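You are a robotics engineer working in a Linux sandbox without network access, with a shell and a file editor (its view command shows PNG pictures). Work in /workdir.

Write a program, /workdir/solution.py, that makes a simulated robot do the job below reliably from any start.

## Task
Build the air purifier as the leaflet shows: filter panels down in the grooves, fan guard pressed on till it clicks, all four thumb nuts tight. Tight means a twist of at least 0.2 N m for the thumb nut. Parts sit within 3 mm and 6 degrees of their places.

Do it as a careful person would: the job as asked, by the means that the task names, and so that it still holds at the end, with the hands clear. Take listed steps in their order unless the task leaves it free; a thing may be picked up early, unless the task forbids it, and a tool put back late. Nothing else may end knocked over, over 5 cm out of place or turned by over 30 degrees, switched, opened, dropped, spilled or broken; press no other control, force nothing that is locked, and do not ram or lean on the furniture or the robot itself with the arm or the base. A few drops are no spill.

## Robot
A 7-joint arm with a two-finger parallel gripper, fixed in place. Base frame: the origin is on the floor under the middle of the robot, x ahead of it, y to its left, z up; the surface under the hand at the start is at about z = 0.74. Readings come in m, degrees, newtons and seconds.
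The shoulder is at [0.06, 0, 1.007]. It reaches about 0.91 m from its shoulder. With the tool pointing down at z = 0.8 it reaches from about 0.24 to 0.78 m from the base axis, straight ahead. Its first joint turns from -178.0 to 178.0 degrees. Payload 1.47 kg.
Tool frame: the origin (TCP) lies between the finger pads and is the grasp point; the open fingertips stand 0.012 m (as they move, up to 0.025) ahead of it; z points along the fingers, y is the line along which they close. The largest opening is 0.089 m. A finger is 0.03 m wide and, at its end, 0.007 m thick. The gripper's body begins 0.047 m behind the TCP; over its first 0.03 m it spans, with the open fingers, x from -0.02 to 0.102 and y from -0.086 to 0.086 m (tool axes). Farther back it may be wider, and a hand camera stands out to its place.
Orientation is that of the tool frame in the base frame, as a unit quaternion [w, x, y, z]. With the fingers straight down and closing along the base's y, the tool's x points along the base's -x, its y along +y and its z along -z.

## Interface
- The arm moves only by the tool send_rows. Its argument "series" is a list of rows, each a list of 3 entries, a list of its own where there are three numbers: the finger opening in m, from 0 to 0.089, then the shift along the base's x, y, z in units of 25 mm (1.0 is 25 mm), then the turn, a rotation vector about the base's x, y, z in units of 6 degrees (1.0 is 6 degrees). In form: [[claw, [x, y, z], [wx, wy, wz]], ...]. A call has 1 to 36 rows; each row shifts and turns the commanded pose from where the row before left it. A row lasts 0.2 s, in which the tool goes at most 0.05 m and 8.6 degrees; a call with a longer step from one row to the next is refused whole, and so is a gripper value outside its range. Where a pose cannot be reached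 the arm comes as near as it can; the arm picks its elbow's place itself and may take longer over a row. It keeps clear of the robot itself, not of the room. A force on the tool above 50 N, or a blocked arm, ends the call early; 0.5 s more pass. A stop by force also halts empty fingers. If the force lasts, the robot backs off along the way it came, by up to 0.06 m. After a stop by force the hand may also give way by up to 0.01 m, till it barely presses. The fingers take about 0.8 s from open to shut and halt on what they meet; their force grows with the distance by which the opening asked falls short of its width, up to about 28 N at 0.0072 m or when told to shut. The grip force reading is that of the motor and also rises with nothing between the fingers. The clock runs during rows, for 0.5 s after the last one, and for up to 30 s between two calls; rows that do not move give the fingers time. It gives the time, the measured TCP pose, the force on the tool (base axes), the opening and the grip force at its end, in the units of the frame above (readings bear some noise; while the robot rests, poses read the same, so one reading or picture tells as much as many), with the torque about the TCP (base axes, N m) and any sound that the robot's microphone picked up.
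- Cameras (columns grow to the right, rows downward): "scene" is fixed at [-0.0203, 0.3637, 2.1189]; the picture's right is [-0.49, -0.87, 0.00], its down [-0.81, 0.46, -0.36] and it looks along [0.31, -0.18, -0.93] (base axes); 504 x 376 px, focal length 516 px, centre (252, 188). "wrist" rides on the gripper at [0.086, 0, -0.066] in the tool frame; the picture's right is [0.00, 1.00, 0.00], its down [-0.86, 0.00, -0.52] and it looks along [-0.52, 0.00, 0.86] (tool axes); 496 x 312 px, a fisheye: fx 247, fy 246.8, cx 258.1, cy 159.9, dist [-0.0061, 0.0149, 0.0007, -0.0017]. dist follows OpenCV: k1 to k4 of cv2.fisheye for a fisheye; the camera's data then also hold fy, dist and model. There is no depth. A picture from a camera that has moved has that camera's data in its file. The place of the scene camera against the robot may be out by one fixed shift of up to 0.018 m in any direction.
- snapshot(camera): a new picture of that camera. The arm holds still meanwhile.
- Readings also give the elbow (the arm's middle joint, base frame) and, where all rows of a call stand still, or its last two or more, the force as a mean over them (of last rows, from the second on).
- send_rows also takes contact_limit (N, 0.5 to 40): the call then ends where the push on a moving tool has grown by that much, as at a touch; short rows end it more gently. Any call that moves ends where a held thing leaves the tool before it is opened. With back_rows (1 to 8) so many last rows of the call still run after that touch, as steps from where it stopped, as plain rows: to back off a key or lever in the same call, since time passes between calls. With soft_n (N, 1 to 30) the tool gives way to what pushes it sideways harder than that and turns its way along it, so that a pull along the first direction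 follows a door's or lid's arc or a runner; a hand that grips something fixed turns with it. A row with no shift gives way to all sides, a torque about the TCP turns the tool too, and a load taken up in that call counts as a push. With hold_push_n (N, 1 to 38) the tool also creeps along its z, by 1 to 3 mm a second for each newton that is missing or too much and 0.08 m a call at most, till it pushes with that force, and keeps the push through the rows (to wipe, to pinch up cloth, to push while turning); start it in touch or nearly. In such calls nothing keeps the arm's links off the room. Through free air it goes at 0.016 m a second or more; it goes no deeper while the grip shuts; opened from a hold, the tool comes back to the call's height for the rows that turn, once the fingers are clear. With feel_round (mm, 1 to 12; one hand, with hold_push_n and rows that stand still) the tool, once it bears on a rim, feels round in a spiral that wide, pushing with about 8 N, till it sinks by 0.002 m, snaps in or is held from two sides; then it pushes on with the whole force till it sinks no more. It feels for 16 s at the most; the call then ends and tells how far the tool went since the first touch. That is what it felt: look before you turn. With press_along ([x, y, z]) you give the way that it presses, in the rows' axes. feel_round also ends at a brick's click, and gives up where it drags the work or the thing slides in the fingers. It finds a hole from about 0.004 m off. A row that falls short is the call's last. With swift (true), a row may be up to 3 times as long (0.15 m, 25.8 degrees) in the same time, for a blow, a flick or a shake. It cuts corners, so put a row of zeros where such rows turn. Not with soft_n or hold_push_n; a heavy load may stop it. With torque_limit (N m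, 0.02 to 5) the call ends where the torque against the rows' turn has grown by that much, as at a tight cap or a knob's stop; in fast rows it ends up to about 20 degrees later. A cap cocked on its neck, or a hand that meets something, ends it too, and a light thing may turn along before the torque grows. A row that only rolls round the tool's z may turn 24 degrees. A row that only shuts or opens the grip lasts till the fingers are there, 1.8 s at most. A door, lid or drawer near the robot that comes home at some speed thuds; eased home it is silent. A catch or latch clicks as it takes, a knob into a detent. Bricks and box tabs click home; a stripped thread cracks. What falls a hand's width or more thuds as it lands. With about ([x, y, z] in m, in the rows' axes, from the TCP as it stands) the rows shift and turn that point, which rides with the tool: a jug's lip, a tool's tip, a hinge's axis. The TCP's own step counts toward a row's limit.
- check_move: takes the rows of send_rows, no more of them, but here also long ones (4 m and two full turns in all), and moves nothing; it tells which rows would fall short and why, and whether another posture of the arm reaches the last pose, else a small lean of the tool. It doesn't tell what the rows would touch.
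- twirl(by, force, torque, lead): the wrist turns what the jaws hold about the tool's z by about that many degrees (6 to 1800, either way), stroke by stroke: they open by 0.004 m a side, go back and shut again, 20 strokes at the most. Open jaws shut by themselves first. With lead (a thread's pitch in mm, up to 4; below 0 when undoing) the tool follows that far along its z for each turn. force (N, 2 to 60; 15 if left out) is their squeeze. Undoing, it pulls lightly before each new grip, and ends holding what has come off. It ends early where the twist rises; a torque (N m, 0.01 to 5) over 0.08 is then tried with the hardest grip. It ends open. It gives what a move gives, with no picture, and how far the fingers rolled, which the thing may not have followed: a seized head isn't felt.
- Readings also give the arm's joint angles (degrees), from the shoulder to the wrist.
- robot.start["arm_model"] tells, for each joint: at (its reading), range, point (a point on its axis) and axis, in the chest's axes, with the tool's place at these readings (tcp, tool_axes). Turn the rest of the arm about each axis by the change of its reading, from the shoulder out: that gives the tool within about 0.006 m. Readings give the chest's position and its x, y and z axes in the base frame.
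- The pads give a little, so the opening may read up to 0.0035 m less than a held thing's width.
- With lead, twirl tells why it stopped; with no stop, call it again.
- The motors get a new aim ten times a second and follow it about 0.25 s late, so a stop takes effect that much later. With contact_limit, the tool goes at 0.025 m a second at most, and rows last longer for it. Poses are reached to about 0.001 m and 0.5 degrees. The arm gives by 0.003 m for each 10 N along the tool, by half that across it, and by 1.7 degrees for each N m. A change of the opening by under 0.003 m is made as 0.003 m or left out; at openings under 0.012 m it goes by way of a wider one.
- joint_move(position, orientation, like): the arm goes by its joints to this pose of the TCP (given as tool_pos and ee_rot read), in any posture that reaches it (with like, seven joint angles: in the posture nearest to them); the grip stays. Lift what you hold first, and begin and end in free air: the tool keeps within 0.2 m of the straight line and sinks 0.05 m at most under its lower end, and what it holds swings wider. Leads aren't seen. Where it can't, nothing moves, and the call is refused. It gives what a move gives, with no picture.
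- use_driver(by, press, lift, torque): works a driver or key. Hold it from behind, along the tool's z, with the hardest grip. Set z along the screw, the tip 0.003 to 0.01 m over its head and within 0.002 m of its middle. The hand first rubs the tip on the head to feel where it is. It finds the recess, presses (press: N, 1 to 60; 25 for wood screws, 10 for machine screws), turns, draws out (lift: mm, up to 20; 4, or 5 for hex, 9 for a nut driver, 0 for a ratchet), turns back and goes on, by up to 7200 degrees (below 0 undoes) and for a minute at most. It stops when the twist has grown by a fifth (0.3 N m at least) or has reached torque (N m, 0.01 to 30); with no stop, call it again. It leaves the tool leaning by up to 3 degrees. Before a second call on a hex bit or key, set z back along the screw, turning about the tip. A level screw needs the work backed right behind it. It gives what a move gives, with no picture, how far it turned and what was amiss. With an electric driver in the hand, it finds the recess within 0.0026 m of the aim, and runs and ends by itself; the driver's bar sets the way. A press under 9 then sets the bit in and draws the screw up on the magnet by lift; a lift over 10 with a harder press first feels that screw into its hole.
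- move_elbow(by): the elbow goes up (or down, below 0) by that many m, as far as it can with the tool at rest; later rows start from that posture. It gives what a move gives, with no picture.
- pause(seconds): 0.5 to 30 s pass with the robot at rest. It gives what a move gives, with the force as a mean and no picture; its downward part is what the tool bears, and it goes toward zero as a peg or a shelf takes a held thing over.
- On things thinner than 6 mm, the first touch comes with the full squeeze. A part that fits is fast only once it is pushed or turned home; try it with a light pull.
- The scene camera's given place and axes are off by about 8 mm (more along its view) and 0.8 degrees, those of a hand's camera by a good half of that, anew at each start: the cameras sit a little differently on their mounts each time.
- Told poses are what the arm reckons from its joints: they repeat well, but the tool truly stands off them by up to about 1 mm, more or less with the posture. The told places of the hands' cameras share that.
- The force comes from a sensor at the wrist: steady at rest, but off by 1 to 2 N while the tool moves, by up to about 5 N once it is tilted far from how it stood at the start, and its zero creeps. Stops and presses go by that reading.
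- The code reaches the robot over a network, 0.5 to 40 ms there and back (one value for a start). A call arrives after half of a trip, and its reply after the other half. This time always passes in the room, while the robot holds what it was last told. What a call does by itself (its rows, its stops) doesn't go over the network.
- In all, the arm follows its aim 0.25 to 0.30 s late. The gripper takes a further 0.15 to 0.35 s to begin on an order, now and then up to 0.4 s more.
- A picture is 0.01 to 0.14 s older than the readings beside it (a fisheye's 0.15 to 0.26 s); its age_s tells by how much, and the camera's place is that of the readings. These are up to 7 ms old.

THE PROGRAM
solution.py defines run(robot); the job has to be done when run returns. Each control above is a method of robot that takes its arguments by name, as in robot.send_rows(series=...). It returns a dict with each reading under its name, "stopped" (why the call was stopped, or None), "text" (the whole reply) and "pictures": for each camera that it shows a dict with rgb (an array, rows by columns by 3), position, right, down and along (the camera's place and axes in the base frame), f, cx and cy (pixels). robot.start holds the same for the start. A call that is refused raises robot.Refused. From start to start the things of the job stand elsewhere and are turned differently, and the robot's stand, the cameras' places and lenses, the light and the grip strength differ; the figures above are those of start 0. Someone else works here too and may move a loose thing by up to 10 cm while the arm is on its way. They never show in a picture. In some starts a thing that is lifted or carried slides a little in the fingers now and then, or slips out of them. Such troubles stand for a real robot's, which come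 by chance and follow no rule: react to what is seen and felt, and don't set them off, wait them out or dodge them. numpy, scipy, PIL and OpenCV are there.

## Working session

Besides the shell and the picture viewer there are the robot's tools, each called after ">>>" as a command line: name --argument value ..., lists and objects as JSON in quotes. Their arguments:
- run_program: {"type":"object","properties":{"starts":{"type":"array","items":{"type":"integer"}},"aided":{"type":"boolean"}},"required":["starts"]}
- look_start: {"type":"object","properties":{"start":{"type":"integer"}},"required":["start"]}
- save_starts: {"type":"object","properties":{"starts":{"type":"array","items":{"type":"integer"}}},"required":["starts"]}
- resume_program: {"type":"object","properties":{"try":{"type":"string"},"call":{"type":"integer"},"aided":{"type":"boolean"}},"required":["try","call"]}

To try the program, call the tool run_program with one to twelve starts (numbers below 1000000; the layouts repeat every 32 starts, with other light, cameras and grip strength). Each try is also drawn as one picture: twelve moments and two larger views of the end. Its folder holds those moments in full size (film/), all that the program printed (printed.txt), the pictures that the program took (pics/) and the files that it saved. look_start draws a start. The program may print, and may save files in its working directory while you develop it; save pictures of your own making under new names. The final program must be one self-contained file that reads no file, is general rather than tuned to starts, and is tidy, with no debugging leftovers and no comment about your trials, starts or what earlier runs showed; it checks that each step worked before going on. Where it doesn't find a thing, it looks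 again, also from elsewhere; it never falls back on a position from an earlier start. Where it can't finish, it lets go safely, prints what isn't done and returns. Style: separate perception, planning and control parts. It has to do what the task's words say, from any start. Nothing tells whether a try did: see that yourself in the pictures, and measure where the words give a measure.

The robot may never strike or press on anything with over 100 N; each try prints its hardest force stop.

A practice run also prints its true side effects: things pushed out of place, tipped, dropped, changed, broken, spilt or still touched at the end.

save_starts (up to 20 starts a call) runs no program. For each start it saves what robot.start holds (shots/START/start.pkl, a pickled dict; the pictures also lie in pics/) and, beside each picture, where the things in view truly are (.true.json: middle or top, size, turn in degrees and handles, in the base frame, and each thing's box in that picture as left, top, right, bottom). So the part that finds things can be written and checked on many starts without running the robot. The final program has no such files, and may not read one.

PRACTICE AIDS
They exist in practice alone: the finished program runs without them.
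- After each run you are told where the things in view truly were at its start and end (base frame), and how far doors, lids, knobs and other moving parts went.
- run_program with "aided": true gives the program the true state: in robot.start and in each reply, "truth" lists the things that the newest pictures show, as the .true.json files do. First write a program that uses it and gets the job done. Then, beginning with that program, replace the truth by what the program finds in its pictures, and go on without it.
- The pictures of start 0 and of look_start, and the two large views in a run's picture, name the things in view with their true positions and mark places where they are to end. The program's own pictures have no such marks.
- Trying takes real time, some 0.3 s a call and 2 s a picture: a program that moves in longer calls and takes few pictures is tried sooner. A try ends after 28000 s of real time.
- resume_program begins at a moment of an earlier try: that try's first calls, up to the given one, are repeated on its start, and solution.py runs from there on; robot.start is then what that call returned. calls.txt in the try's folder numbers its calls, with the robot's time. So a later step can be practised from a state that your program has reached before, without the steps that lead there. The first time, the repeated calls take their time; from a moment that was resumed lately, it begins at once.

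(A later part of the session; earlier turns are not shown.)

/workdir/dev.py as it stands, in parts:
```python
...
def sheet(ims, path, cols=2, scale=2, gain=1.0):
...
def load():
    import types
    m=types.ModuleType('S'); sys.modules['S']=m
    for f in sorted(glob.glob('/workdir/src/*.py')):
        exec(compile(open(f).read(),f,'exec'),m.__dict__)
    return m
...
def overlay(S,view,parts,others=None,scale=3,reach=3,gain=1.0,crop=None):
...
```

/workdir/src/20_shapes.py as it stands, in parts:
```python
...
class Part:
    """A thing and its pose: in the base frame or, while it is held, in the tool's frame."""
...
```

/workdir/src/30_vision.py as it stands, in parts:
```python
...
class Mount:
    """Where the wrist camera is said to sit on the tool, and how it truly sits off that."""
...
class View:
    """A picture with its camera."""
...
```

```bash
cd /workdir && cat runs/007_start9/out.txt | tr -d ',' | cut -c1-230
```

```text
calib 0.97 [-0.63 0.57 7.93 0.06 -0.12 0.07] ([-0.2 -0.3 -0.5] 'yaw' np.float64(0.4) 'tilt' np.float64(0.0) 0)
post 0.6 [0.36 0.38 0.74] lean [0.0 -0.0 0.0] 3 90
 pre 0.74 [0.03 -0.49 0.0 0.0 0.0 0.84] ([0.0 -0.5 -0.3] 'yaw' np.float64(0.8) 'tilt' np.float64(0.0) 0)
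 down t 23.9 off [0.23 -0.04 -0.21 0.04 -0.13 0.22] F [-0.13 0.23 -0.07] M [-0.01 -0.04 0.0] w 43.5 0.0  
 open 0.7 [0.02 0.01 0.0 -0.0 -0.0 -0.61] ([0.1 -0.5 -0.3] 'yaw' np.float64(0.2) 'tilt' np.float64(0.0) 0)
 shut t 27.1 off [0.33 0.06 0.09 0.2 -0.16 -0.1] F [-0.33 0.22 0.06] M [-0.05 -0.05 0.0] w 28.1 28.1  
 shut 0.81 [0.12 -0.12 0.0 0.0 0.0 0.48] ([0.2 -0.6 -0.3] 'yaw' np.float64(-0.3) 'tilt' np.float64(0.0) 0)
 hold [-0.66 -0.02 0.1 -0.06 -0.22 -0.0]
 inhand table 0.88 [-0.59 -0.16 0.78 0.19 -0.97 0.12] ([0.2 -0.4 -1.1] 'yaw' np.float64(-0.4) 'tilt' np.float64(1.0) 0)
 lift t 28.7 off [0.43 -0.14 -0.41 0.04 -0.13 -0.1] F [-0.29 0.07 -0.71] M [-0.01 -0.04 0.0] w 28.1 27.6  
 inhand lift 0.97 [-0.74 -0.11 0.67 0.19 -1.21 -0.16] ([0.4 -0.6 -1.3] 'yaw' np.float64(-0.1) 'tilt' np.float64(1.2) 0)
 hover t 33.2 off [0.22 -0.16 -0.01 -0.01 0.01 0.05] F [-0.03 0.05 -0.75] M [-0.01 0.0 0.0] w 28.1 27.8  
 base 0.94 [-0.84 0.29 0.0 0.0 0.0 -0.24] ([-1.1 0.0 -0.5] 'yaw' np.float64(0.2) 'tilt' np.float64(0.0) 0)
 inhand hover 0.97 [1.78 -0.08 -1.01 0.12 2.36 0.2] ([-0.0 -0.2 3.9] 'yaw' np.float64(0.3) 'tilt' np.float64(2.3) 0)
 SLID
 entry t 34.4 off [-0.12 -0.17 0.2 0.15 -0.09 0.1] F [-0.07 0.11 -0.59] M [-0.02 0.0 -0.01] w 28.1 27.9  
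 stop t 39.0 off [0.88 -0.37 0.0 -0.07 -0.33 -0.13] F [-0.9 0.0 0.4] M [0.05 -0.35 -0.07] w 28.1 27.2 stopped in row 20: the force on the tool changed by as much  
 rest h 46.5 t 40.2 off [0.88 -0.17 1.2 -0.19 -0.23 -0.13] F [1.69 0.42 -1.38] M [0.06 -0.23 -0.01] w 28.1 27.5  
 stop t 41.9 off [0.48 -0.17 0.0 -0.18 -0.34 -0.01] F [0.2 0.0 -0.8] M [0.02 -0.1 -0.01] w 28.1 28.1 stopped in row 5: the force on the tool changed by as much a 
 rest h 36.0 t 43.0 off [0.48 0.13 0.8 -0.2 -0.11 -0.13] F [-0.39 0.12 -0.67] M [0.06 -0.47 -0.05] w 28.1 27.4  
 feel t 54.1 off [0.0 0.0 0.0 0.0 0.0 0.0] F [-1.72 -0.53 5.08] M [-0.03 -0.04 -0.01] w 28.1 27.9 stopped in row 5: it sank and bears again or is held from t 
time_s: 54.1 | tool_pos: [0.5529 0.0171 0.8549] | ee_rot: [0.001 0.997 0.08 -0.013] | ft_force: [-2.9 -2.7 1.4] | mean force: [-1.72 -0.53 5.08] | moment: [-0.03 -0.04 -0.01] | width: 0.0281 | grip_force: 27.9 | joint angles: [6.9
 stop t 55.3 off [0.0 0.0 0.0 0.0 0.0 0.0] F [-2.4 -2.0 1.0] M [0.09 -0.09 -0.01] w 28.1 27.6 stopped in row 3: the force on the tool changed by as much a 
 rest h 5.1 t 56.5 off [0.0 0.0 0.0 0.0 0.0 0.0] F [-4.21 -2.5 1.78] M [0.0 -0.01 0.0] w 28.1 28.3  
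 feel t 62.4 off [0.0 0.0 0.0 0.0 0.0 0.0] F [-2.08 -1.47 6.68] M [0.01 -0.02 0.0] w 28.1 27.9 stopped in row 5: it sank and bears again or is held from t 
time_s: 62.4 | tool_pos: [0.5511 0.0162 0.8548] | ee_rot: [0.002 0.998 0.069 -0.012] | ft_force: [-0.8 -1.0 1.1] | mean force: [-2.08 -1.47 6.68] | moment: [0.01 -0.02 0.0] | width: 0.0281 | grip_force: 27.9 | joint angles: [6.8 1
 stop t 63.4 off [0.3 0.1 0.0 0.01 -0.11 0.11] F [-0.3 -0.5 0.2] M [0.01 -0.01 0.01] w 28.1 28.3 stopped in row 2: the force on the tool changed by as much a 
 rest h 5.1 t 64.6 off [-0.1 -0.1 0.1 0.14 -0.33 0.11] F [-0.62 -0.37 0.33] M [-0.04 0.08 0.0] w 28.1 27.5  
 feel t 77.4 off [0.0 0.0 0.0 0.0 0.0 0.0] F [-0.99 -0.52 6.55] M [0.06 -0.07 -0.03] w 28.1 27.8  
time_s: 77.4 | tool_pos: [0.5467 0.0089 0.8547] | ee_rot: [0.0 0.999 0.051 0.0] | ft_force: [5.4 -2.5 4.3] | mean force: [-0.99 -0.52 6.55] | moment: [0.06 -0.07 -0.03] | width: 0.0281 | grip_force: 27.8 | joint angles: [6.2 11.7 
 stop t 78.5 off [0.0 0.0 0.0 -0.12 0.11 -0.0] F [-0.5 -0.4 0.0] M [-0.03 -0.02 0.01] w 28.1 27.7 stopped in row 2: the force on the tool changed by as much a 
 rest h 4.9 t 79.7 off [0.0 0.0 0.0 -0.11 -0.01 0.0] F [-0.38 -0.33 -0.08] M [0.03 -0.05 0.0] w 28.1 27.9  
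 feel t 88.8 off [0.0 0.0 0.0 0.0 0.0 0.0] F [-0.53 -0.27 7.26] M [-0.01 -0.02 0.01] w 28.1 27.9 stopped in row 5: it sank and bears again or is held from t 
time_s: 88.8 | tool_pos: [0.5456 0.002 0.8545] | ee_rot: [0.0 0.999 0.046 0.003] | ft_force: [0.2 0.1 0.1] | mean force: [-0.53 -0.27 7.26] | moment: [-0.01 -0.02 0.01] | width: 0.0281 | grip_force: 27.9 | joint angles: [5.6 11.3 
 stop t 89.9 off [0.1 0.1 0.0 0.0 0.0 0.0] F [-0.3 0.1 0.3] M [-0.03 0.02 0.01] w 28.1 27.9 stopped in row 2: the force on the tool changed by as much a 
 rest h 4.7 t 91.1 off [0.3 0.1 0.0 0.0 0.0 0.0] F [-0.33 0.07 -0.08] M [0.01 -0.03 0.01] w 28.1 28.1  
 feel t 96.5 off [0.0 0.0 0.0 0.0 0.0 0.0] F [-2.41 0.1 6.86] M [-0.07 0.23 0.0] w 28.1 27.8 stopped in row 5: it sank and bears again or is held from t 
time_s: 96.5 | tool_pos: [0.544 0.0007 0.8543] | ee_rot: [0.0 0.999 0.04 0.006] | ft_force: [-2.7 -0.6 1.8] | mean force: [-2.41 0.1 6.86] | moment: [-0.07 0.23 0.0] | width: 0.0281 | grip_force: 27.8 | joint angles: [5.4 10.9 -5.
 free t 99.1 off [0.1 0.0 0.0 0.0 0.0 0.0] F [-0.01 0.05 0.13] M [-0.01 0.01 0.0] w 40.0 0.1  
 after ([7.6 20.0 -1.3] 'yaw' np.float64(4.2) 'tilt' np.float64(0.0) 0)
post 0.6 [0.51 0.38 0.74] lean [0.0 -0.0 0.0] 2 0
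 pre 0.67 [0.07 0.04 0.0 0.0 -0.0 0.08] ([0.1 0.0 -0.3] 'yaw' np.float64(0.1) 'tilt' np.float64(0.0) 0)
 down t 108.9 off [-0.3 0.45 -0.4 0.04 0.13 0.13] F [-0.34 0.17 0.08] M [0.02 -0.04 0.01] w 44.1 0.1  
 open 0.62 [-0.32 -0.17 0.0 -0.0 -0.0 -0.24] ([-0.2 -0.1 -0.3] 'yaw' np.float64(-0.2) 'tilt' np.float64(0.0) 0)
 shut t 112.0 off [-0.3 0.55 -0.3 0.04 0.13 0.13] F [-0.36 0.26 0.25] M [-0.03 -0.06 0.0] w 28.1 27.5  
 shut 0.66 [-0.07 0.11 0.0 -0.0 0.0 0.63] ([-0.3 -0.0 -0.3] 'yaw' np.float64(0.5) 'tilt' np.float64(0.0) 0)
 hold [-0.32 0.44 -0.18 -0.24 -0.0 -0.26]
 inhand table 0.78 [-0.45 0.0 0.62 0.01 -0.98 0.0] ([-0.2 0.2 -1.0] 'yaw' np.float64(0.5) 'tilt' np.float64(1.0) 0)
 lift t 113.7 off [-0.2 0.25 -0.2 0.04 0.13 0.13] F [-0.23 0.2 -0.52] M [0.0 -0.04 0.0] w 28.1 27.7  
 inhand lift 1.0 [-0.65 0.02 0.54 -0.06 -1.2 0.09] ([-0.1 0.2 -1.0] 'yaw' np.float64(0.4) 'tilt' np.float64(1.2) 0)
 hover t 118.4 off [-0.13 0.37 0.33 0.02 -0.15 0.07] F [-0.22 0.09 -0.45] M [-0.01 -0.02 0.0] w 28.1 28.3  
 base 0.97 [-0.35 -11.72 0.0 -0.0 0.0 -7.02] ([-0.4 0.3 -0.5] 'yaw' np.float64(0.1) 'tilt' np.float64(0.0) 0)
 inhand hover 1.0 [0.23 -0.1 -0.66 0.08 0.14 0.03] ([0.1 -0.3 0.9] 'yaw' np.float64(0.2) 'tilt' np.float64(0.4) 0)
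 entry t 119.6 off [-0.16 0.04 -0.31 0.0 -0.08 0.12] F [-0.18 0.34 -0.49] M [-0.04 0.0 0.0] w 28.1 27.8  
 stop t 126.5 off [0.34 0.04 0.0 0.0 -0.08 0.12] F [-0.1 0.3 0.1] M [-0.02 -0.01 0.0] w 28.1 27.5 stopped in row 30: the force on the tool changed by as much  
 rest h 1.0 t 127.7 off [0.34 0.04 0.0 0.0 -0.08 0.12] F [-0.13 0.25 0.01] M [-0.04 -0.02 0.0] w 28.1 28.2  
 free t 129.9 off [0.24 0.04 0.0 0.0 -0.08 0.12] F [-0.18 0.31 -0.17] M [-0.05 -0.02 0.0] w 40.0 0.0  
 after ([-1.1 -0.0 -1.3] 'yaw' np.float64(0.1) 'tilt' np.float64(0.0) 0)
post 0.65 [0.6 0.43 0.74] lean [0.0 -0.0 0.0] 0 270
 pre 0.79 [-0.31 -0.66 0.0 0.0 0.0 0.27] ([-0.3 -0.7 -0.3] 'yaw' np.float64(0.3) 'tilt' np.float64(0.0) 0)
 down t 140.6 off [0.24 -0.4 -0.37 0.36 -0.11 -0.31] F [-0.14 0.24 -0.2] M [-0.04 -0.02 0.0] w 44.1 0.1  
 open 0.7 [0.06 0.05 0.0 0.0 -0.0 -0.01] ([-0.3 -0.6 -0.3] 'yaw' np.float64(0.3) 'tilt' np.float64(0.0) 0)
 shut t 143.2 off [0.24 -0.5 -0.37 0.36 -0.11 0.02] F [0.03 0.34 -0.28] M [-0.04 -0.01 0.0] w 28.1 28.0  
 shut 0.7 [0.32 0.25 0.0 -0.0 0.0 0.36] ([0.1 -0.4 -0.3] 'yaw' np.float64(0.6) 'tilt' np.float64(0.0) 0)
 hold [-0.28 -0.16 -0.02 0.13 -0.36 -0.35]
 inhand table 0.7 [0.3 -0.14 -0.87 0.2 -0.17 0.14] ([0.0 0.1 0.5] 'yaw' np.float64(0.5) 'tilt' np.float64(0.3) 0)
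 lift t 144.9 off [-0.26 0.2 -0.07 0.36 -0.11 0.02] F [-0.08 0.26 -0.65] M [0.02 0.0 0.0] w 28.1 27.5  
 inhand lift 0.97 [0.23 -0.26 -0.98 0.35 -0.38 0.3] ([0.5 0.6 0.4] 'yaw' np.float64(0.3) 'tilt' np.float64(0.5) 0)
 hover t 150.3 off [0.29 0.07 -0.44 0.03 -0.04 0.15] F [-0.22 0.29 -0.5] M [-0.02 -0.01 -0.01] w 28.1 28.2  
 base 0.89 [-0.33 -0.38 0.0 0.0 0.0 0.13] ([-0.7 -0.1 -0.5] 'yaw' np.float64(0.3) 'tilt' np.float64(0.0) 0)
 inhand hover 0.94 [-0.54 -0.28 0.53 0.26 -1.14 0.22] ([-0.2 -0.5 -1.4] 'yaw' np.float64(0.1) 'tilt' np.float64(1.2) 0)
 entry t 151.7 off [-0.07 -0.02 -0.03 0.02 -0.09 0.1] F [-0.05 0.27 -0.52] M [-0.05 0.0 0.0] w 28.1 27.9  
 stop t 158.6 off [0.23 0.18 0.0 0.02 -0.09 0.1] F [-0.2 0.6 0.7] M [-0.11 0.0 0.0] w 28.1 27.4 stopped in row 30: the force on the tool changed by as much  
 rest h 0.8 t 159.8 off [0.33 0.18 0.0 0.02 -0.09 0.1] F [-0.37 0.47 0.32] M [-0.08 -0.01 0.0] w 28.1 27.6  
 free t 162.2 off [0.33 0.18 0.0 0.02 -0.09 0.1] F [-0.21 0.5 0.05] M [-0.06 -0.05 0.0] w 40.0 0.1  
 after ([-1.2 -0.6 -1.3] 'yaw' np.float64(0.3) 'tilt' np.float64(0.0) 0)
post 0.61 [0.62 0.37 0.74] lean [0.0 -0.0 0.0] 1 90
 pre 0.9 [-0.35 -0.11 0.0 0.0 0.0 -0.1] ([-0.4 -0.1 -0.3] 'yaw' np.float64(-0.1) 'tilt' np.float64(0.0) 0)
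 down t 172.2 off [-0.35 -0.03 0.06 -0.14 -0.05 0.21] F [-0.14 0.52 -0.07] M [-0.04 -0.04 0.0] w 44.1 0.0  
 open 0.85 [-0.1 -0.38 0.0 0.0 0.0 0.1] ([-0.5 -0.5 -0.3] 'yaw' np.float64(0.0) 'tilt' np.float64(0.0) 0)
 shut t 175.4 off [-0.35 -0.13 0.26 -0.14 -0.05 0.21] F [-0.32 0.53 0.24] M [-0.08 0.0 0.0] w 28.1 28.2  
 shut 0.84 [-0.14 0.01 0.0 0.0 -0.0 0.23] ([-0.6 -0.5 -0.3] 'yaw' np.float64(0.2) 'tilt' np.float64(0.0) 0)
 hold [-0.4 0.13 0.2 0.0 0.05 -0.16]
 inhand table 0.84 [-0.33 0.01 0.65 -0.07 -1.04 0.06] ([-0.5 0.0 -1.0] 'yaw' np.float64(0.2) 'tilt' np.float64(1.0) 0)
 lift t 177.1 off [0.25 0.07 0.06 -0.14 -0.05 0.21] F [-0.16 0.5 -0.69] M [-0.09 0.0 0.0] w 28.1 27.8  
 inhand lift 1.0 [-0.46 0.01 0.56 -0.1 -1.24 0.18] ([-0.0 0.1 -1.2] 'yaw' np.float64(0.0) 'tilt' np.float64(1.3) 0)
 hover t 181.9 off [-0.1 -0.02 0.04 -0.2 -0.03 0.0] F [-0.26 0.43 -0.66] M [-0.06 -0.04 0.01] w 28.1 28.3  
 base 0.85 [0.71 0.57 0.0 -0.0 0.0 -0.12] ([-0.0 0.5 -0.5] 'yaw' np.float64(0.2) 'tilt' np.float64(0.0) 0)
 inhand hover 0.97 [-0.49 -0.0 2.02 -0.1 -1.17 -0.04] ([0.1 0.3 -1.2] 'yaw' np.float64(0.3) 'tilt' np.float64(1.1) 0)
 SLID
 entry t 183.3 off [-0.0 0.32 0.29 -0.02 0.1 0.14] F [-0.15 0.65 -0.55] M [-0.08 -0.02 0.0] w 28.1 27.8  
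 stop t 190.1 off [-0.0 0.02 0.0 -0.02 0.1 0.14] F [-0.9 0.3 0.9] M [-0.09 -0.01 0.0] w 28.1 28.1 stopped in row 30: the force on the tool changed by as much  
 rest h 0.3 t 191.3 off [-0.0 -0.08 0.0 -0.02 0.1 0.14] F [-0.52 0.35 0.26] M [-0.08 -0.05 0.0] w 28.1 28.2  
 free t 193.5 off [-0.0 -0.08 0.0 -0.02 0.1 0.14] F [-0.36 0.41 0.0] M [-0.05 -0.06 0.0] w 40.0 0.1  
 after ([-0.3 0.1 -1.3] 'yaw' np.float64(0.2) 'tilt' np.float64(0.0) 0)
panel 0.01 [0.32 0.27 0.75] lean [0.0 -0.0 0.0] 3 180
 pre 1.0 [0.46 0.12 0.0 -0.0 -0.0 0.11] ([0.5 0.1 0.2] 'yaw' np.float64(0.1) 'tilt' np.float64(0.0) 0)
 down t 203.1 off [0.18 0.23 -0.27 -0.05 0.25 0.05] F [-0.22 0.57 -0.06] M [-0.11 -0.04 0.01] w 28.1 0.1  
 open 1.0 [-0.03 -0.25 0.0 0.0 0.0 -0.0] ([0.4 -0.1 0.2] 'yaw' np.float64(0.1) 'tilt' np.float64(0.0) 0)
 shut t 205.5 off [-0.52 -0.27 -0.27 0.03 0.16 0.05] F [-0.4 0.59 -0.03] M [-0.08 -0.06 0.01] w 11.9 27.4  
 shut 0.97 [-0.56 0.25 0.0 0.0 0.0 -0.26] ([-0.1 0.1 -0.8] 'yaw' np.float64(-0.2) 'tilt' np.float64(0.0) 0)
 hold [-0.25 -0.06 -0.17 -0.11 -0.1 0.4]
 inhand table 1.0 [0.29 0.06 -1.78 -0.06 0.23 0.02] ([-0.1 0.2 1.0] 'yaw' np.float64(-0.2) 'tilt' np.float64(0.2) 0)
 lift t 207.2 off [0.38 0.03 0.13 0.03 0.16 0.05] F [-0.36 0.62 -0.33] M [-0.11 -0.04 0.0] w 11.9 27.9  
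 inhand lift 1.0 [0.35 0.57 -1.22 -0.31 0.48 -0.24] ([-0.3 0.3 0.7] 'yaw' np.float64(0.1) 'tilt' np.float64(0.6) 0)
 hover t 211.8 off [-0.35 0.15 -0.11 -0.1 -0.19 -0.11] F [-0.03 0.42 -0.56] M [-0.07 -0.04 0.0] w 11.9 28.0  
 base 0.8 [-0.58 0.43 0.0 0.0 0.0 0.02] ([-0.6 0.9 -0.5] 'yaw' np.float64(0.2) 'tilt' np.float64(0.0) 0)
 inhand hover 1.0 [0.28 0.43 -1.29 -0.14 0.36 -0.42] ([0.0 0.2 0.7] 'yaw' np.float64(0.5) 'tilt' np.float64(0.6) 0)
 entry t 213.1 off [-0.1 -0.16 -0.21 -0.06 -0.2 -0.14] F [-0.24 0.53 -0.38] M [-0.08 -0.04 0.0] w 11.9 27.9  
 stop t 219.0 off [0.3 -0.36 0.0 -0.07 0.03 -0.02] F [-0.7 0.8 0.8] M [-0.08 -0.04 0.03] w 11.9 27.9 stopped in row 25: the force on the tool changed by as much  
 rest h 1.0 t 220.2 off [0.2 0.14 0.1 -0.07 0.03 -0.14] F [-0.35 0.72 0.16] M [-0.16 -0.08 0.01] w 11.9 28.0  
 free t 222.4 off [0.2 0.24 0.0 -0.07 0.03 -0.14] F [-0.33 0.8 -0.13] M [-0.11 -0.05 0.01] w 24.1 0.0  
 after ([-0.3 -0.1 -0.8] 'yaw' np.float64(0.2) 'tilt' np.float64(0.0) 0)
panel 0.02 [0.38 0.26 0.75] lean [0.0 -0.0 0.0] 1 0
 pre 1.0 [0.23 -0.6 0.0 0.0 -0.0 0.16] ([0.2 -0.6 0.2] 'yaw' np.float64(0.2) 'tilt' np.float64(0.0) 0)
 down t 232.0 off [0.09 0.04 0.13 -0.06 0.07 0.01] F [-0.4 0.71 0.03] M [-0.12 -0.09 0.01] w 28.1 0.1  
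 open 0.96 [0.1 0.44 0.0 0.0 0.0 -0.05] ([0.3 -0.2 0.2] 'yaw' np.float64(0.1) 'tilt' np.float64(0.0) 0)
 shut t 234.6 off [0.19 0.04 0.23 -0.06 0.07 0.01] F [-0.47 0.69 0.16] M [-0.1 -0.08 0.01] w 11.9 27.8  
 shut 1.0 [-0.27 -0.07 0.0 0.0 0.0 -0.08] ([0.1 -0.2 -0.8] 'yaw' np.float64(0.0) 'tilt' np.float64(0.0) 0)
 hold [0.25 0.12 0.61 -0.11 -0.05 0.2]
 inhand table 1.0 [0.35 -0.24 -1.5 0.14 0.27 0.05] ([-0.1 -0.1 0.7] 'yaw' np.float64(-0.0) 'tilt' np.float64(0.3) 0)
 lift t 236.3 off [-0.51 0.04 0.33 -0.06 0.07 0.01] F [-0.49 0.74 -0.33] M [-0.13 -0.07 0.01] w 11.9 27.8  
 inhand lift 1.0 [0.47 0.01 -1.45 -0.04 0.46 0.02] ([-0.3 -0.2 1.2] 'yaw' np.float64(0.0) 'tilt' np.float64(0.5) 0)
 hover t 240.9 off [0.13 -0.11 0.29 0.1 0.19 -0.0] F [-0.3 0.95 -0.3] M [-0.11 -0.08 0.01] w 11.9 27.9  
 base 0.82 [0.48 -0.91 0.0 -0.0 -0.0 0.16] ([-0.1 -0.0 -0.5] 'yaw' np.float64(0.3) 'tilt' np.float64(0.0) 0)
 inhand hover 0.98 [0.32 -0.06 -1.34 0.15 0.28 -0.3] ([0.2 -0.3 1.3] 'yaw' np.float64(0.5) 'tilt' np.float64(0.3) 0)
 entry t 242.3 off [0.08 0.13 0.06 0.15 -0.03 -0.06] F [-0.48 0.73 -0.07] M [-0.11 -0.08 0.01] w 11.9 27.8  
 stop t 248.2 off [0.88 0.03 0.0 0.15 -0.03 -0.06] F [-0.2 0.9 0.9] M [-0.11 -0.1 0.01] w 11.9 27.5 stopped in row 25: the force on the tool changed by as much  
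 rest h 0.8 t 249.4 off [0.68 0.03 0.0 0.15 -0.03 -0.06] F [-0.49 0.72 0.47] M [-0.08 -0.1 0.0] w 11.9 28.3  
 free t 252.2 off [-0.12 -0.17 0.0 0.15 -0.03 -0.06] F [-0.67 0.77 0.28] M [-0.11 -0.09 0.0] w 24.1 0.1  
 after ([0.3 -0.0 -0.8] 'yaw' np.float64(0.3) 'tilt' np.float64(0.0) 0)
panel 0.24 [0.44 0.26 0.75] lean [0.0 -0.0 0.0] 2 0
 pre 1.0 [0.07 -0.1 0.0 0.0 -0.0 0.1] ([0.1 -0.1 0.2] 'yaw' np.float64(0.1) 'tilt' np.float64(0.0) 0)
 down t 261.7 off [0.16 0.5 -0.04 0.01 0.18 0.03] F [-0.35 0.69 0.28] M [-0.12 -0.07 0.01] w 28.1 0.1  
 open 1.0 [0.07 -0.13 0.0 0.0 0.0 0.06] ([0.1 -0.2 0.2] 'yaw' np.float64(0.2) 'tilt' np.float64(0.0) 0)
 shut t 264.3 off [0.26 0.5 -0.04 0.01 0.18 0.03] F [-0.35 0.7 0.39] M [-0.11 -0.04 0.0] w 11.9 27.6  
 shut 1.0 [0.01 -0.22 0.0 0.0 0.0 -0.13] ([0.2 -0.5 -0.8] 'yaw' np.float64(0.0) 'tilt' np.float64(0.0) 0)
 hold [-1.04 0.21 0.23 -0.16 -0.1 0.06]
 inhand table 1.0 [0.32 -0.66 -0.88 0.33 0.31 0.23] ([-0.2 -0.3 0.1] 'yaw' np.float64(-0.2) 'tilt' np.float64(0.5) 0)
 lift t 266.0 off [-0.44 0.4 0.16 0.01 0.18 0.03] F [-0.38 0.54 0.0] M [-0.09 -0.06 0.01] w 11.9 28.2  
 inhand lift 1.0 [0.42 -0.43 -0.7 0.21 0.56 0.14] ([-0.7 -0.5 -0.3] 'yaw' np.float64(-0.1) 'tilt' np.float64(0.6) 0)
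 hover t 269.4 off [-0.16 0.0 0.1 -0.06 -0.02 0.05] F [-0.12 0.71 -0.32] M [-0.09 -0.06 0.01] w 11.9 28.1  
 base 0.81 [0.22 -0.04 0.0 0.0 0.0 0.06] ([0.1 -0.0 -0.5] 'yaw' np.float64(0.4) 'tilt' np.float64(0.0) 0)
 inhand hover 0.97 [0.43 -0.26 -1.24 0.16 0.56 0.04] ([-0.4 -0.6 0.5] 'yaw' np.float64(0.3) 'tilt' np.float64(0.5) 0)
 entry t 270.8 off [0.09 0.27 0.34 -0.04 -0.01 -0.03] F [-0.2 0.87 -0.04] M [-0.13 -0.03 0.01] w 11.9 28.4  
 stop t 276.7 off [0.79 0.27 0.0 -0.04 -0.01 -0.03] F [-0.6 0.4 0.8] M [-0.06 -0.08 0.01] w 11.9 27.9 stopped in row 25: the force on the tool changed by as much  
 rest h 0.9 t 277.9 off [0.89 0.27 0.0 -0.04 -0.01 -0.03] F [-0.61 0.48 0.61] M [-0.06 -0.06 0.01] w 11.9 28.1  
 free t 280.3 off [0.89 0.27 0.0 -0.04 -0.01 -0.03] F [-0.43 0.61 0.41] M [-0.1 -0.07 0.01] w 24.1 0.0  
 after ([-0.9 -0.7 -0.8] 'yaw' np.float64(0.4) 'tilt' np.float64(0.0) 0)
panel 0.28 [0.5 0.26 0.75] lean [0.0 -0.0 0.0] 0 180
 pre 0.98 [-0.12 -0.07 0.0 0.0 -0.0 0.06] ([-0.1 -0.1 0.2] 'yaw' np.float64(0.1) 'tilt' np.float64(0.0) 0)
 down t 288.5 off [0.23 0.21 0.04 -0.04 -0.04 -0.22] F [-0.3 0.7 0.47] M [-0.1 -0.07 0.01] w 28.1 0.1  
 open 0.96 [0.11 -0.01 0.0 0.0 0.0 0.12] ([-0.0 -0.1 0.2] 'yaw' np.float64(0.2) 'tilt' np.float64(0.0) 0)
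 shut t 291.6 off [0.13 0.11 0.04 -0.04 -0.04 0.35] F [-0.39 0.75 0.39] M [-0.09 -0.09 0.01] w 11.9 27.1  
 shut 0.98 [0.25 -0.47 0.0 0.0 -0.0 0.21] ([0.2 -0.6 0.2] 'yaw' np.float64(0.4) 'tilt' np.float64(0.0) 0)
 hold [-0.56 -0.02 0.27 -0.0 0.06 0.04]
 inhand table 0.98 [0.24 -0.2 -1.51 0.07 0.14 0.13] ([0.1 -0.4 1.7] 'yaw' np.float64(0.3) 'tilt' np.float64(0.2) 0)
 lift t 293.2 off [0.43 0.31 0.04 -0.04 -0.04 0.35] F [-0.36 0.64 0.01] M [-0.09 -0.08 0.0] w 11.9 27.6  
 inhand lift 1.0 [0.2 -0.06 -1.34 -0.01 0.2 0.12] ([-0.0 -0.3 1.2] 'yaw' np.float64(0.3) 'tilt' np.float64(0.2) 0)
 hover t 296.5 off [-0.05 -0.13 0.1 0.14 -0.08 -0.13] F [-0.29 0.7 -0.3] M [-0.12 -0.07 0.0] w 11.9 27.6  
 base 0.78 [-0.42 0.33 0.0 0.0 0.0 -0.29] ([-0.3 0.3 -0.5] 'yaw' np.float64(0.1) 'tilt' np.float64(0.0) 0)
 inhand hover 1.0 [0.18 -0.08 -1.27 0.04 0.4 0.13] ([-0.1 -0.2 0.4] 'yaw' np.float64(0.1) 'tilt' np.float64(0.8) 0)
 entry t 297.9 off [0.17 -0.09 -0.27 0.16 -0.12 0.11] F [-0.48 0.76 -0.2] M [-0.11 -0.11 0.0] w 11.9 28.0  
 stop t 303.8 off [0.87 0.61 0.0 -0.0 -0.12 -0.05] F [-0.6 1.0 0.6] M [-0.16 -0.09 0.01] w 11.9 27.7 stopped in row 25: the force on the tool changed by as much  
 rest h 0.9 t 305.0 off [-0.13 0.21 0.1 0.08 -0.04 -0.05] F [-0.57 0.91 0.33] M [-0.13 -0.08 0.0] w 11.9 28.3  
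 free t 307.2 off [-0.13 0.21 0.1 0.08 -0.04 -0.05] F [-0.65 0.81 0.13] M [-0.08 -0.11 0.01] w 24.1 0.0  
 after ([-0.4 -0.4 -0.8] 'yaw' np.float64(0.1) 'tilt' np.float64(0.0) 0)
deck 0.0 [0.55 -0.22 0.74] lean [0.0 -0.0 0.0] 0 270
 pre 0.66 [-0.08 0.39 0.0 -0.0 -0.0 0.43] ([-0.1 0.4 -0.8] 'yaw' np.float64(0.4) 'tilt' np.float64(0.0) 0)
 down t 317.1 off [0.01 0.07 0.18 0.02 0.0 0.13] F [-0.39 0.81 0.01] M [-0.12 -0.05 0.0] w 20.0 0.0  
 open 0.67 [-0.3 -0.3 0.0 0.0 -0.0 -0.01] ([-0.4 0.1 -0.8] 'yaw' np.float64(0.4) 'tilt' np.float64(0.0) 0)
 shut t 319.5 off [0.11 0.07 0.28 0.02 0.0 0.25] F [-0.45 0.83 0.16] M [-0.13 -0.09 0.02] w 7.2 28.0  
 shut 0.75 [-0.02 1.05 0.01 0.0 -0.0 -0.01] ([-0.4 0.1 -0.8] 'yaw' np.float64(0.4) 'tilt' np.float64(0.0) 0)
 hold [-0.47 -0.69 0.23 -0.08 0.01 0.19]
 inhand table 0.89 [0.02 -0.17 -0.9 -0.13 -0.08 0.08] ([-0.4 0.4 0.1] 'yaw' np.float64(0.3) 'tilt' np.float64(0.2) 0)
 lift t 321.2 off [-0.19 0.07 -0.02 0.13 0.01 0.13] F [-0.41 0.85 -1.57] M [-0.05 -0.06 -0.01] w 7.2 27.7  
 inhand lift 0.89 [-0.0 -0.13 -0.9 -0.07 -0.07 0.14] ([-0.6 0.2 0.6] 'yaw' np.float64(0.2) 'tilt' np.float64(0.1) 0)
 hover t 325.6 off [0.01 -0.35 -0.15 0.1 -0.07 0.06] F [-0.1 0.92 -1.63] M [-0.04 -0.04 0.0] w 7.2 27.7  
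 base 0.0 [0.0 0.0 0.0 0.0 0.0 0.0] ([-0.3 0.3 -0.5] 'yaw' np.float64(0.1) 'tilt' np.float64(0.0) 0)
 inhand hover 0.87 [-0.04 -0.19 -1.03 0.06 -0.21 0.2] ([0.2 0.0 0.1] 'yaw' np.float64(0.1) 'tilt' np.float64(0.3) 0)
 entry t 327.0 off [-0.2 0.3 -0.03 0.13 -0.11 0.04] F [-0.49 0.89 -1.55] M [0.01 -0.11 0.01] w 7.2 28.0  
 stop t 329.3 off [0.5 0.3 0.0 0.02 -0.12 0.04] F [-1.2 1.0 1.7] M [-0.13 0.0 0.02] w 7.2 28.3 stopped in row 7: the force on the tool changed by as much a 
 rest h 0.8 t 330.5 off [0.4 0.3 0.0 0.02 -0.12 0.04] F [-0.65 0.74 0.34] M [-0.06 -0.13 0.0] w 7.2 27.8  
 free t 332.7 off [0.4 0.3 0.0 0.02 -0.12 0.04] F [-0.55 0.7 0.17] M [-0.05 -0.08 0.01] w 16.8 0.0  
 after ([-1.3 -0.7 -1.8] 'yaw' np.float64(0.1) 'tilt' np.float64(0.0) 0)
fan 0.6 [0.35 -0.13 0.74] lean [0.0 -0.0 0.0] 0 120
 pre 0.92 [-0.92 0.28 0.0 -0.0 -0.0 0.0] ([-0.9 0.3 0.4] 'yaw' np.float64(0.0) 'tilt' np.float64(0.0) 0)
 down t 341.2 off [-0.08 -0.48 0.34 0.04 0.27 -0.23] F [-0.52 0.78 0.35] M [-0.13 -0.09 0.0] w 47.6 0.1  
 open 0.94 [0.17 0.12 0.0 -0.0 -0.0 0.0] ([-0.8 0.4 0.4] 'yaw' np.float64(0.0) 'tilt' np.float64(0.0) 0)
 shut t 344.4 off [-0.08 -0.48 0.44 0.01 0.16 -0.23] F [-0.68 0.74 0.48] M [-0.15 -0.11 0.01] w 31.9 27.6  
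 shut 0.96 [-0.15 -0.51 0.0 -0.0 -0.0 0.0] ([-0.9 -0.1 -0.6] 'yaw' np.float64(1.0) 'tilt' np.float64(0.0) 0)
 hold [-0.03 0.16 0.39 -0.12 0.17 -0.26]
 inhand table 0.95 [0.5 -0.03 -0.89 -0.01 -0.13 -0.0] ([-0.4 -0.3 0.3] 'yaw' np.float64(1.0) 'tilt' np.float64(0.1) 0)
 lift t 346.1 off [0.82 0.22 0.04 0.01 0.16 -0.23] F [-0.68 0.68 -0.62] M [-0.08 -0.09 0.0] w 31.9 27.9  
 inhand lift 0.86 [0.78 -0.09 -0.58 0.09 1.01 -0.0] ([-0.0 0.2 0.7] 'yaw' np.float64(1.0) 'tilt' np.float64(1.0) 0)
 hover t 350.3 off [-0.32 -0.45 -0.44 -0.05 -0.04 -0.08] F [-0.35 0.77 -0.86] M [-0.12 -0.09 0.0] w 31.9 28.4  
 base 0.59 [0.6 1.66 0.0 0.0 -0.0 -0.05] ([0.3 1.9 -0.5] 'yaw' np.float64(0.1) 'tilt' np.float64(0.0) 0)
 inhand hover 0.71 [1.44 -0.18 -0.93 0.2 1.39 -0.01] ([0.3 0.2 0.8] 'yaw' np.float64(1.0) 'tilt' np.float64(1.5) 0)
 entry t 351.8 off [0.12 -0.03 0.18 -0.03 -0.03 -0.06] F [-0.39 0.71 -0.76] M [-0.08 -0.09 0.0] w 31.9 27.9  
 stop t 353.0 off [-0.18 -0.43 0.0 -0.03 -0.03 -0.06] F [-1.7 -0.1 -0.1] M [-0.13 -0.1 0.01] w 31.9 27.8 stopped in row 3: the force on the tool changed by as much a 
 rest h 20.5 t 354.2 off [0.12 -0.33 0.3 -0.03 -0.03 0.07] F [-1.45 -0.12 -0.28] M [-0.13 -0.08 0.0] w 31.9 27.8  
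 stop t 355.3 off [0.72 0.07 0.0 -0.03 -0.03 0.07] F [-0.6 0.5 -0.7] M [-0.07 -0.1 0.0] w 31.9 27.7 stopped in row 3: the force on the tool changed by as much a 
 rest h 20.5 t 356.5 off [0.62 -0.23 -0.1 -0.03 -0.03 0.07] F [-0.7 0.49 -0.75] M [-0.05 -0.1 0.01] w 31.9 27.7  
 feel t 361.9 off [0.0 0.0 0.0 0.0 0.0 0.0] F [-3.57 -0.6 5.13] M [-0.08 -0.07 0.01] w 31.9 28.3 stopped in row 5: it sank and bears again or is held from t 
time_s: 361.9 | tool_pos: [0.4768 0.0664 0.9107] | ee_rot: [0.004 0.99 0.137 -0.011] | ft_force: [-0.5 0.3 0.2] | mean force: [-3.57 -0.6 5.13] | moment: [-0.08 -0.07 0.01] | width: 0.0319 | grip_force: 28.3 | joint angles: [9.8 -
 stop t 363.0 off [0.6 0.2 0.0 -0.0 -0.0 -0.13] F [-0.7 0.6 0.3] M [-0.07 -0.11 0.0] w 31.9 28.1 stopped in row 2: the force on the tool changed by as much a 
 rest h 2.9 t 364.2 off [0.6 0.2 0.0 0.0 0.0 0.0] F [-0.67 0.57 0.26] M [-0.1 -0.13 0.0] w 31.9 27.9  
 feel t 381.5 off [0.0 0.0 0.0 0.0 0.0 0.0] F [-0.86 -0.02 6.8] M [0.01 -0.12 0.11] w 31.9 27.7  
time_s: 381.5 | tool_pos: [0.475 0.0634 0.9103] | ee_rot: [0.005 0.985 0.175 -0.006] | ft_force: [3.4 6.2 7.1] | mean force: [-0.86 -0.02 6.8] | moment: [0.01 -0.12 0.11] | width: 0.0319 | grip_force: 27.7 | joint angles: [9.5 -4.
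 stop t 382.6 off [0.1 0.1 0.0 -0.0 -0.0 -0.23] F [-0.4 0.8 0.4] M [-0.14 -0.09 0.0] w 31.9 27.7 stopped in row 2: the force on the tool changed by as much a 
 rest h 2.4 t 383.8 off [0.1 0.1 0.0 -0.0 -0.0 -0.23] F [-0.17 1.07 0.12] M [-0.17 -0.08 0.0] w 31.9 27.8  
 feel t 390.8 off [0.0 0.0 0.0 0.0 0.0 0.0] F [-0.53 1.07 7.28] M [-0.14 0.0 0.0] w 31.9 28.2 stopped in row 5: it sank and bears again or is held from t 
time_s: 390.8 | tool_pos: [0.4776 0.0669 0.91] | ee_rot: [0.005 0.983 0.181 -0.009] | ft_force: [-1.0 0.2 0.8] | mean force: [-0.53 1.07 7.28] | moment: [-0.14 0.0 0.0] | width: 0.0319 | grip_force: 28.2 | joint angles: [9.6 -4.1 
 stop t 391.9 off [0.4 -0.1 0.0 0.02 -0.11 -0.13] F [-0.7 0.6 0.7] M [-0.16 -0.05 -0.01] w 31.9 28.1 stopped in row 2: the force on the tool changed by as much a 
 rest h 2.0 t 393.1 off [0.4 -0.1 0.0 0.02 -0.11 -0.13] F [-0.51 0.54 0.19] M [-0.11 -0.03 0.0] w 31.9 27.6  
 free t 395.3 off [0.4 -0.1 0.0 0.02 -0.11 -0.13] F [-0.27 0.59 0.01] M [-0.1 -0.02 0.01] w 44.1 0.0  
 after ([-0.7 -0.1 -2.6] 'yaw' np.float64(-3.9) 'tilt' np.float64(0.0) 0)
guard 0.0 [0.35 -0.27 0.74] lean [0.0 -0.0 0.0] 0 330
 pre 0.7 [-0.49 0.66 0.0 -0.0 -0.0 0.0] ([-0.5 0.7 -1.1] 'yaw' np.float64(0.0) 'tilt' np.float64(0.0) 0)
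 down t 403.9 off [0.45 0.35 -0.45 0.08 0.08 0.26] F [0.07 0.61 0.07] M [-0.09 -0.01 0.01] w 46.7 0.0  
 open 0.5 [-0.27 0.17 0.0 -0.0 -0.0 0.0] ([-0.8 0.8 -1.1] 'yaw' np.float64(0.0) 'tilt' np.float64(0.0) 0)
 shut t 407.1 off [0.45 0.35 -0.35 0.08 0.08 0.16] F [0.02 0.65 0.18] M [-0.13 0.01 0.01] w 29.6 27.7  
 shut 0.48 [0.28 0.39 0.0 -0.0 -0.0 0.0] ([-0.5 0.2 -1.1] 'yaw' np.float64(0.0) 'tilt' np.float64(0.0) 0)
 hold [-0.21 0.25 -0.08 -0.01 0.13 0.29]
 inhand table 0.73 [0.48 -0.18 -1.3 0.08 -0.34 -0.0] ([0.0 -0.2 0.2] 'yaw' np.float64(0.0) 'tilt' np.float64(0.3) 0)
 lift t 408.7 off [-0.65 0.35 -0.25 -0.03 0.13 0.26] F [-0.18 0.52 -0.26] M [-0.05 -0.02 0.01] w 29.6 27.6  
 inhand lift 0.79 [0.36 -0.15 -1.39 0.03 -0.54 -0.0] ([0.0 0.5 0.3] 'yaw' np.float64(0.0) 'tilt' np.float64(0.5) 0)
 hover t 413.2 off [-0.3 0.1 -0.23 0.3 0.08 0.02] F [-0.02 0.82 -0.22] M [-0.07 0.01 0.01] w 29.6 28.3  
 base 0.68 [0.3 -2.11 0.0 -0.0 -0.0 0.03] ([0.6 -0.2 -0.5] 'yaw' np.float64(0.1) 'tilt' np.float64(0.0) 0)
 inhand hover 0.72 [1.28 0.09 3.84 -0.8 3.78 0.1] ([-0.5 -0.4 -0.1] 'yaw' np.float64(-1.0) 'tilt' np.float64(3.7) 0)
 SLID
 entry t 414.6 off [-0.07 -0.0 -0.22 -0.07 -0.26 -0.05] F [-0.09 0.69 -0.36] M [-0.14 -0.01 0.02] w 29.6 28.3  
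 stop t 416.6 off [-0.27 0.5 0.0 -0.07 -0.26 -0.05] F [-0.3 1.1 0.9] M [-0.12 -0.02 0.02] w 29.6 27.6 stopped in row 7: the force on the tool changed by as much a 
 rest h 7.8 t 417.8 off [-0.17 0.6 0.0 -0.07 -0.26 -0.05] F [-0.49 0.99 0.67] M [-0.11 -0.08 0.02] w 29.6 28.1  
 stop t 418.9 off [-0.37 0.6 0.0 -0.07 -0.26 -0.05] F [-0.7 0.8 0.4] M [-0.1 0.0 0.02] w 29.6 28.0 stopped in row 3: the force on the tool changed by as much a 
 rest h 7.6 t 420.1 off [-0.27 0.6 0.0 -0.07 -0.26 -0.05] F [-0.88 0.86 0.48] M [-0.1 -0.03 0.02] w 29.6 27.9  
 feel t 427.5 off [0.0 0.0 0.0 0.0 0.0 0.0] F [-2.16 0.67 7.11] M [-0.05 -0.05 0.03] w 29.6 28.2 stopped in row 5: it sank and bears again or is held from t 
time_s: 427.5 | tool_pos: [0.4763 0.0653 0.9368] | ee_rot: [-0.004 1.0 -0.003 -0.024] | ft_force: [0.6 2.0 0.0] | mean force: [-2.16 0.67 7.11] | moment: [-0.05 -0.05 0.03] | width: 0.0296 | grip_force: 28.2 | joint angles: [6.5 -
 stop t 428.8 off [0.4 -0.3 0.0 -0.12 -0.11 -0.11] F [0.2 0.9 0.4] M [-0.03 -0.08 0.0] w 29.6 28.0 stopped in row 3: the force on the tool changed by as much a 
 rest h 5.8 t 429.9 off [0.2 -0.3 0.0 -0.0 -0.23 -0.12] F [1.83 1.71 -0.14] M [-0.03 -0.09 -0.01] w 29.6 27.8  
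 feel t 447.2 off [0.0 0.0 0.0 0.0 0.0 0.0] F [1.0 1.13 7.29] M [-0.05 -0.17 -0.04] w 29.6 27.7  
time_s: 447.2 | tool_pos: [0.4761 0.0643 0.9365] | ee_rot: [-0.003 1.0 -0.005 -0.021] | ft_force: [10.3 5.9 7.9] | mean force: [1.0 1.13 7.29] | moment: [-0.05 -0.17 -0.04] | width: 0.0296 | grip_force: 27.7 | joint angles: [6.3 -
 stop t 448.2 off [0.2 -0.1 0.0 -0.0 -0.11 -0.0] F [0.8 1.4 1.3] M [-0.15 -0.03 0.01] w 29.6 28.4 stopped in row 3: the force on the tool changed by as much a 
 rest h 5.8 t 449.4 off [0.2 -0.1 0.0 -0.0 -0.11 -0.0] F [0.7 1.39 0.96] M [-0.19 -0.02 0.01] w 29.6 28.1  
 feel t 466.6 off [0.0 0.0 0.0 0.0 0.0 0.0] F [-0.03 1.21 7.25] M [0.04 -0.18 -0.01] w 29.6 27.9  
time_s: 466.6 | tool_pos: [0.4765 0.0634 0.9363] | ee_rot: [-0.005 1.0 -0.022 -0.019] | ft_force: [5.0 8.6 6.1] | mean force: [-0.03 1.21 7.25] | moment: [0.04 -0.18 -0.01] | width: 0.0296 | grip_force: 27.9 | joint angles: [6.0 -
 stop t 467.7 off [0.1 0.1 0.0 0.01 -0.0 0.46] F [0.3 1.4 1.6] M [-0.12 0.02 0.0] w 29.6 27.7 stopped in row 3: the force on the tool changed by as much a 
 rest h 5.7 t 468.9 off [0.1 0.1 0.1 0.01 0.11 0.46] F [0.33 1.41 1.19] M [-0.13 0.02 0.01] w 29.6 27.8  
 feel t 486.2 off [0.0 0.0 0.0 0.0 0.0 0.0] F [-0.76 2.44 7.26] M [-0.04 0.0 0.14] w 29.6 27.9  
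time_s: 486.2 | tool_pos: [0.4782 0.0632 0.9365] | ee_rot: [-0.007 1.0 -0.022 -0.02] | ft_force: [-2.7 7.3 8.7] | mean force: [-0.76 2.44 7.26] | moment: [-0.04 0.0 0.14] | width: 0.0296 | grip_force: 27.9 | joint angles: [5.8 -5.
 stop t 487.2 off [0.2 0.1 0.0 0.01 0.23 0.35] F [-0.7 0.9 1.8] M [-0.12 -0.01 0.0] w 29.6 28.2 stopped in row 3: the force on the tool changed by as much a 
 rest h 5.9 t 488.4 off [0.4 0.1 0.1 0.01 0.23 0.35] F [-0.82 0.99 1.51] M [-0.08 -0.06 0.01] w 29.6 27.9  
 feel t 505.6 off [0.0 0.0 0.0 0.0 0.0 0.0] F [-1.04 0.09 7.78] M [-0.07 0.07 0.09] w 29.6 28.3  
time_s: 505.6 | tool_pos: [0.4777 0.0667 0.9362] | ee_rot: [0.004 0.999 -0.036 -0.019] | ft_force: [-2.5 -4.3 10.3] | mean force: [-1.04 0.09 7.78] | moment: [-0.07 0.07 0.09] | width: 0.0296 | grip_force: 28.3 | joint angles: [6.
 free t 508.7 off [-0.1 -0.1 0.5 0.11 -0.0 -0.12] F [-0.28 0.78 0.32] M [-0.11 -0.05 0.0] w 41.5 0.0  
 after ([0.6 -1.2 -5.1] 'yaw' np.float64(4.1) 'tilt' np.float64(0.0) 0)
```

View /workdir/runs/007_start9/film.png

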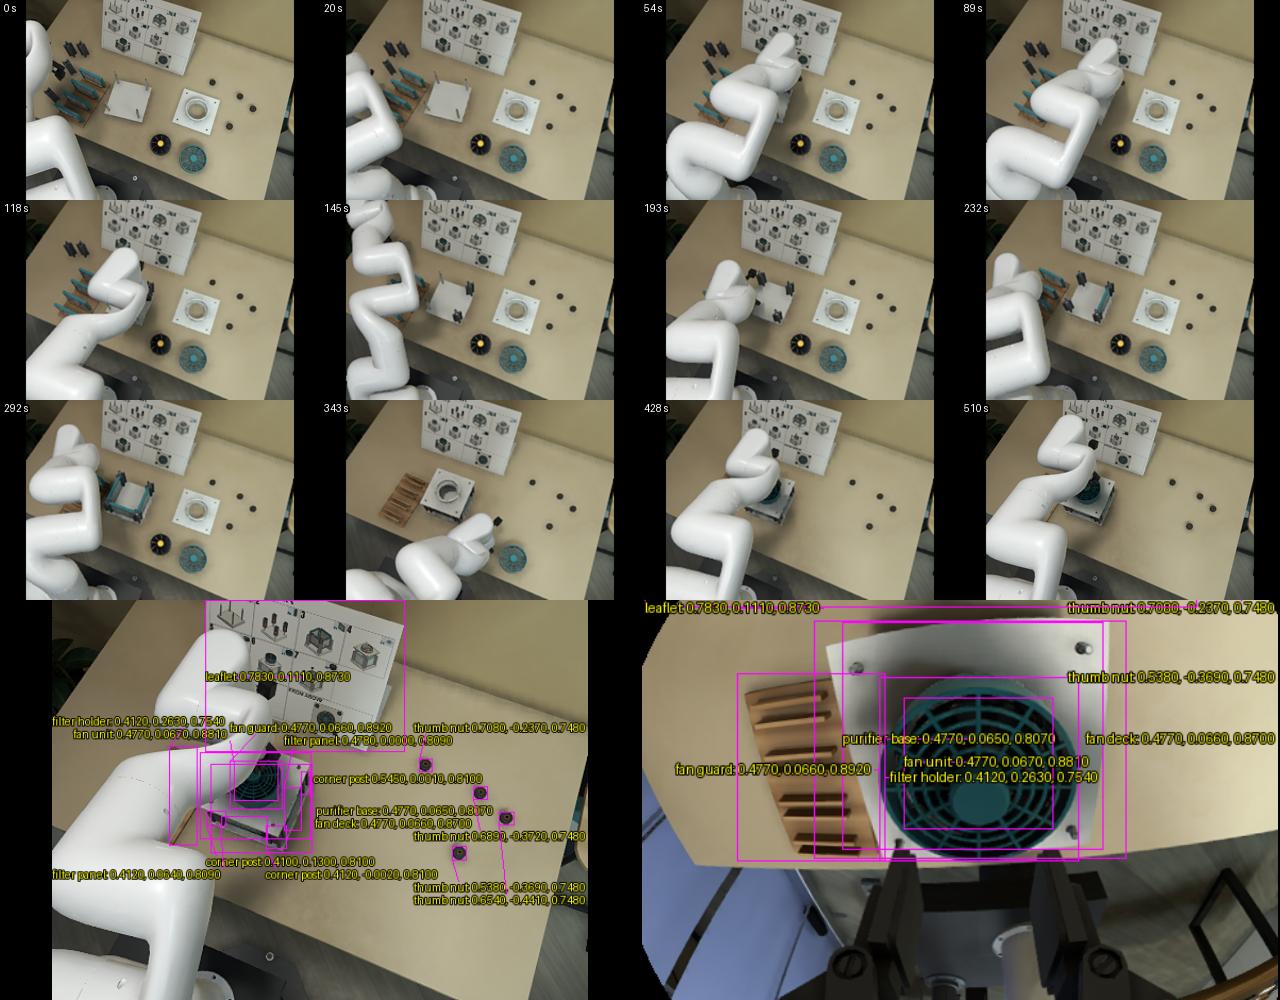

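```bash
cd /workdir
cat >> dev.py <<'E'

def logged(S,d):
    G=pickle.load(open(f'/workdir/runs/{d}/log.pkl','rb')); m=S.Mount(G['told']); m.error=G['error']; out=[]
    for e in G['log']:
        P=[]
        for k,p,h,f in e['parts']:
            q=S.Part(k,p); q.held,q.fitted=h,f; P.append(q)
        out.append((e['tag'],S.View(e['pic'],m,e['width']),P,e['truth']))
    return out
E
python - <<'E'
from dev import *
S=load(); L=logged(S,'007_start9')
print([(i,e[0]) for i,e in enumerate(L) if e[0] in('hover',)])
idx=[i for i,e in enumerate(L) if e[0]=='hover']
sel=[idx[0]-1,idx[0],idx[3],idx[5]]
sheet([overlay(S,L[i][1],[p for p in L[i][2] if p.held or p.kind=='base'],L[i][2],gain=1.6,crop=(130,70,390,312)) for i in sel],'tmp.png',cols=2,scale=1)
E
```

```text
[(8, 'hover'), (22, 'hover'), (30, 'hover'), (38, 'hover'), (46, 'hover'), (54, 'hover'), (62, 'hover'), (70, 'hover'), (78, 'hover'), (86, 'hover'), (98, 'hover')]
```

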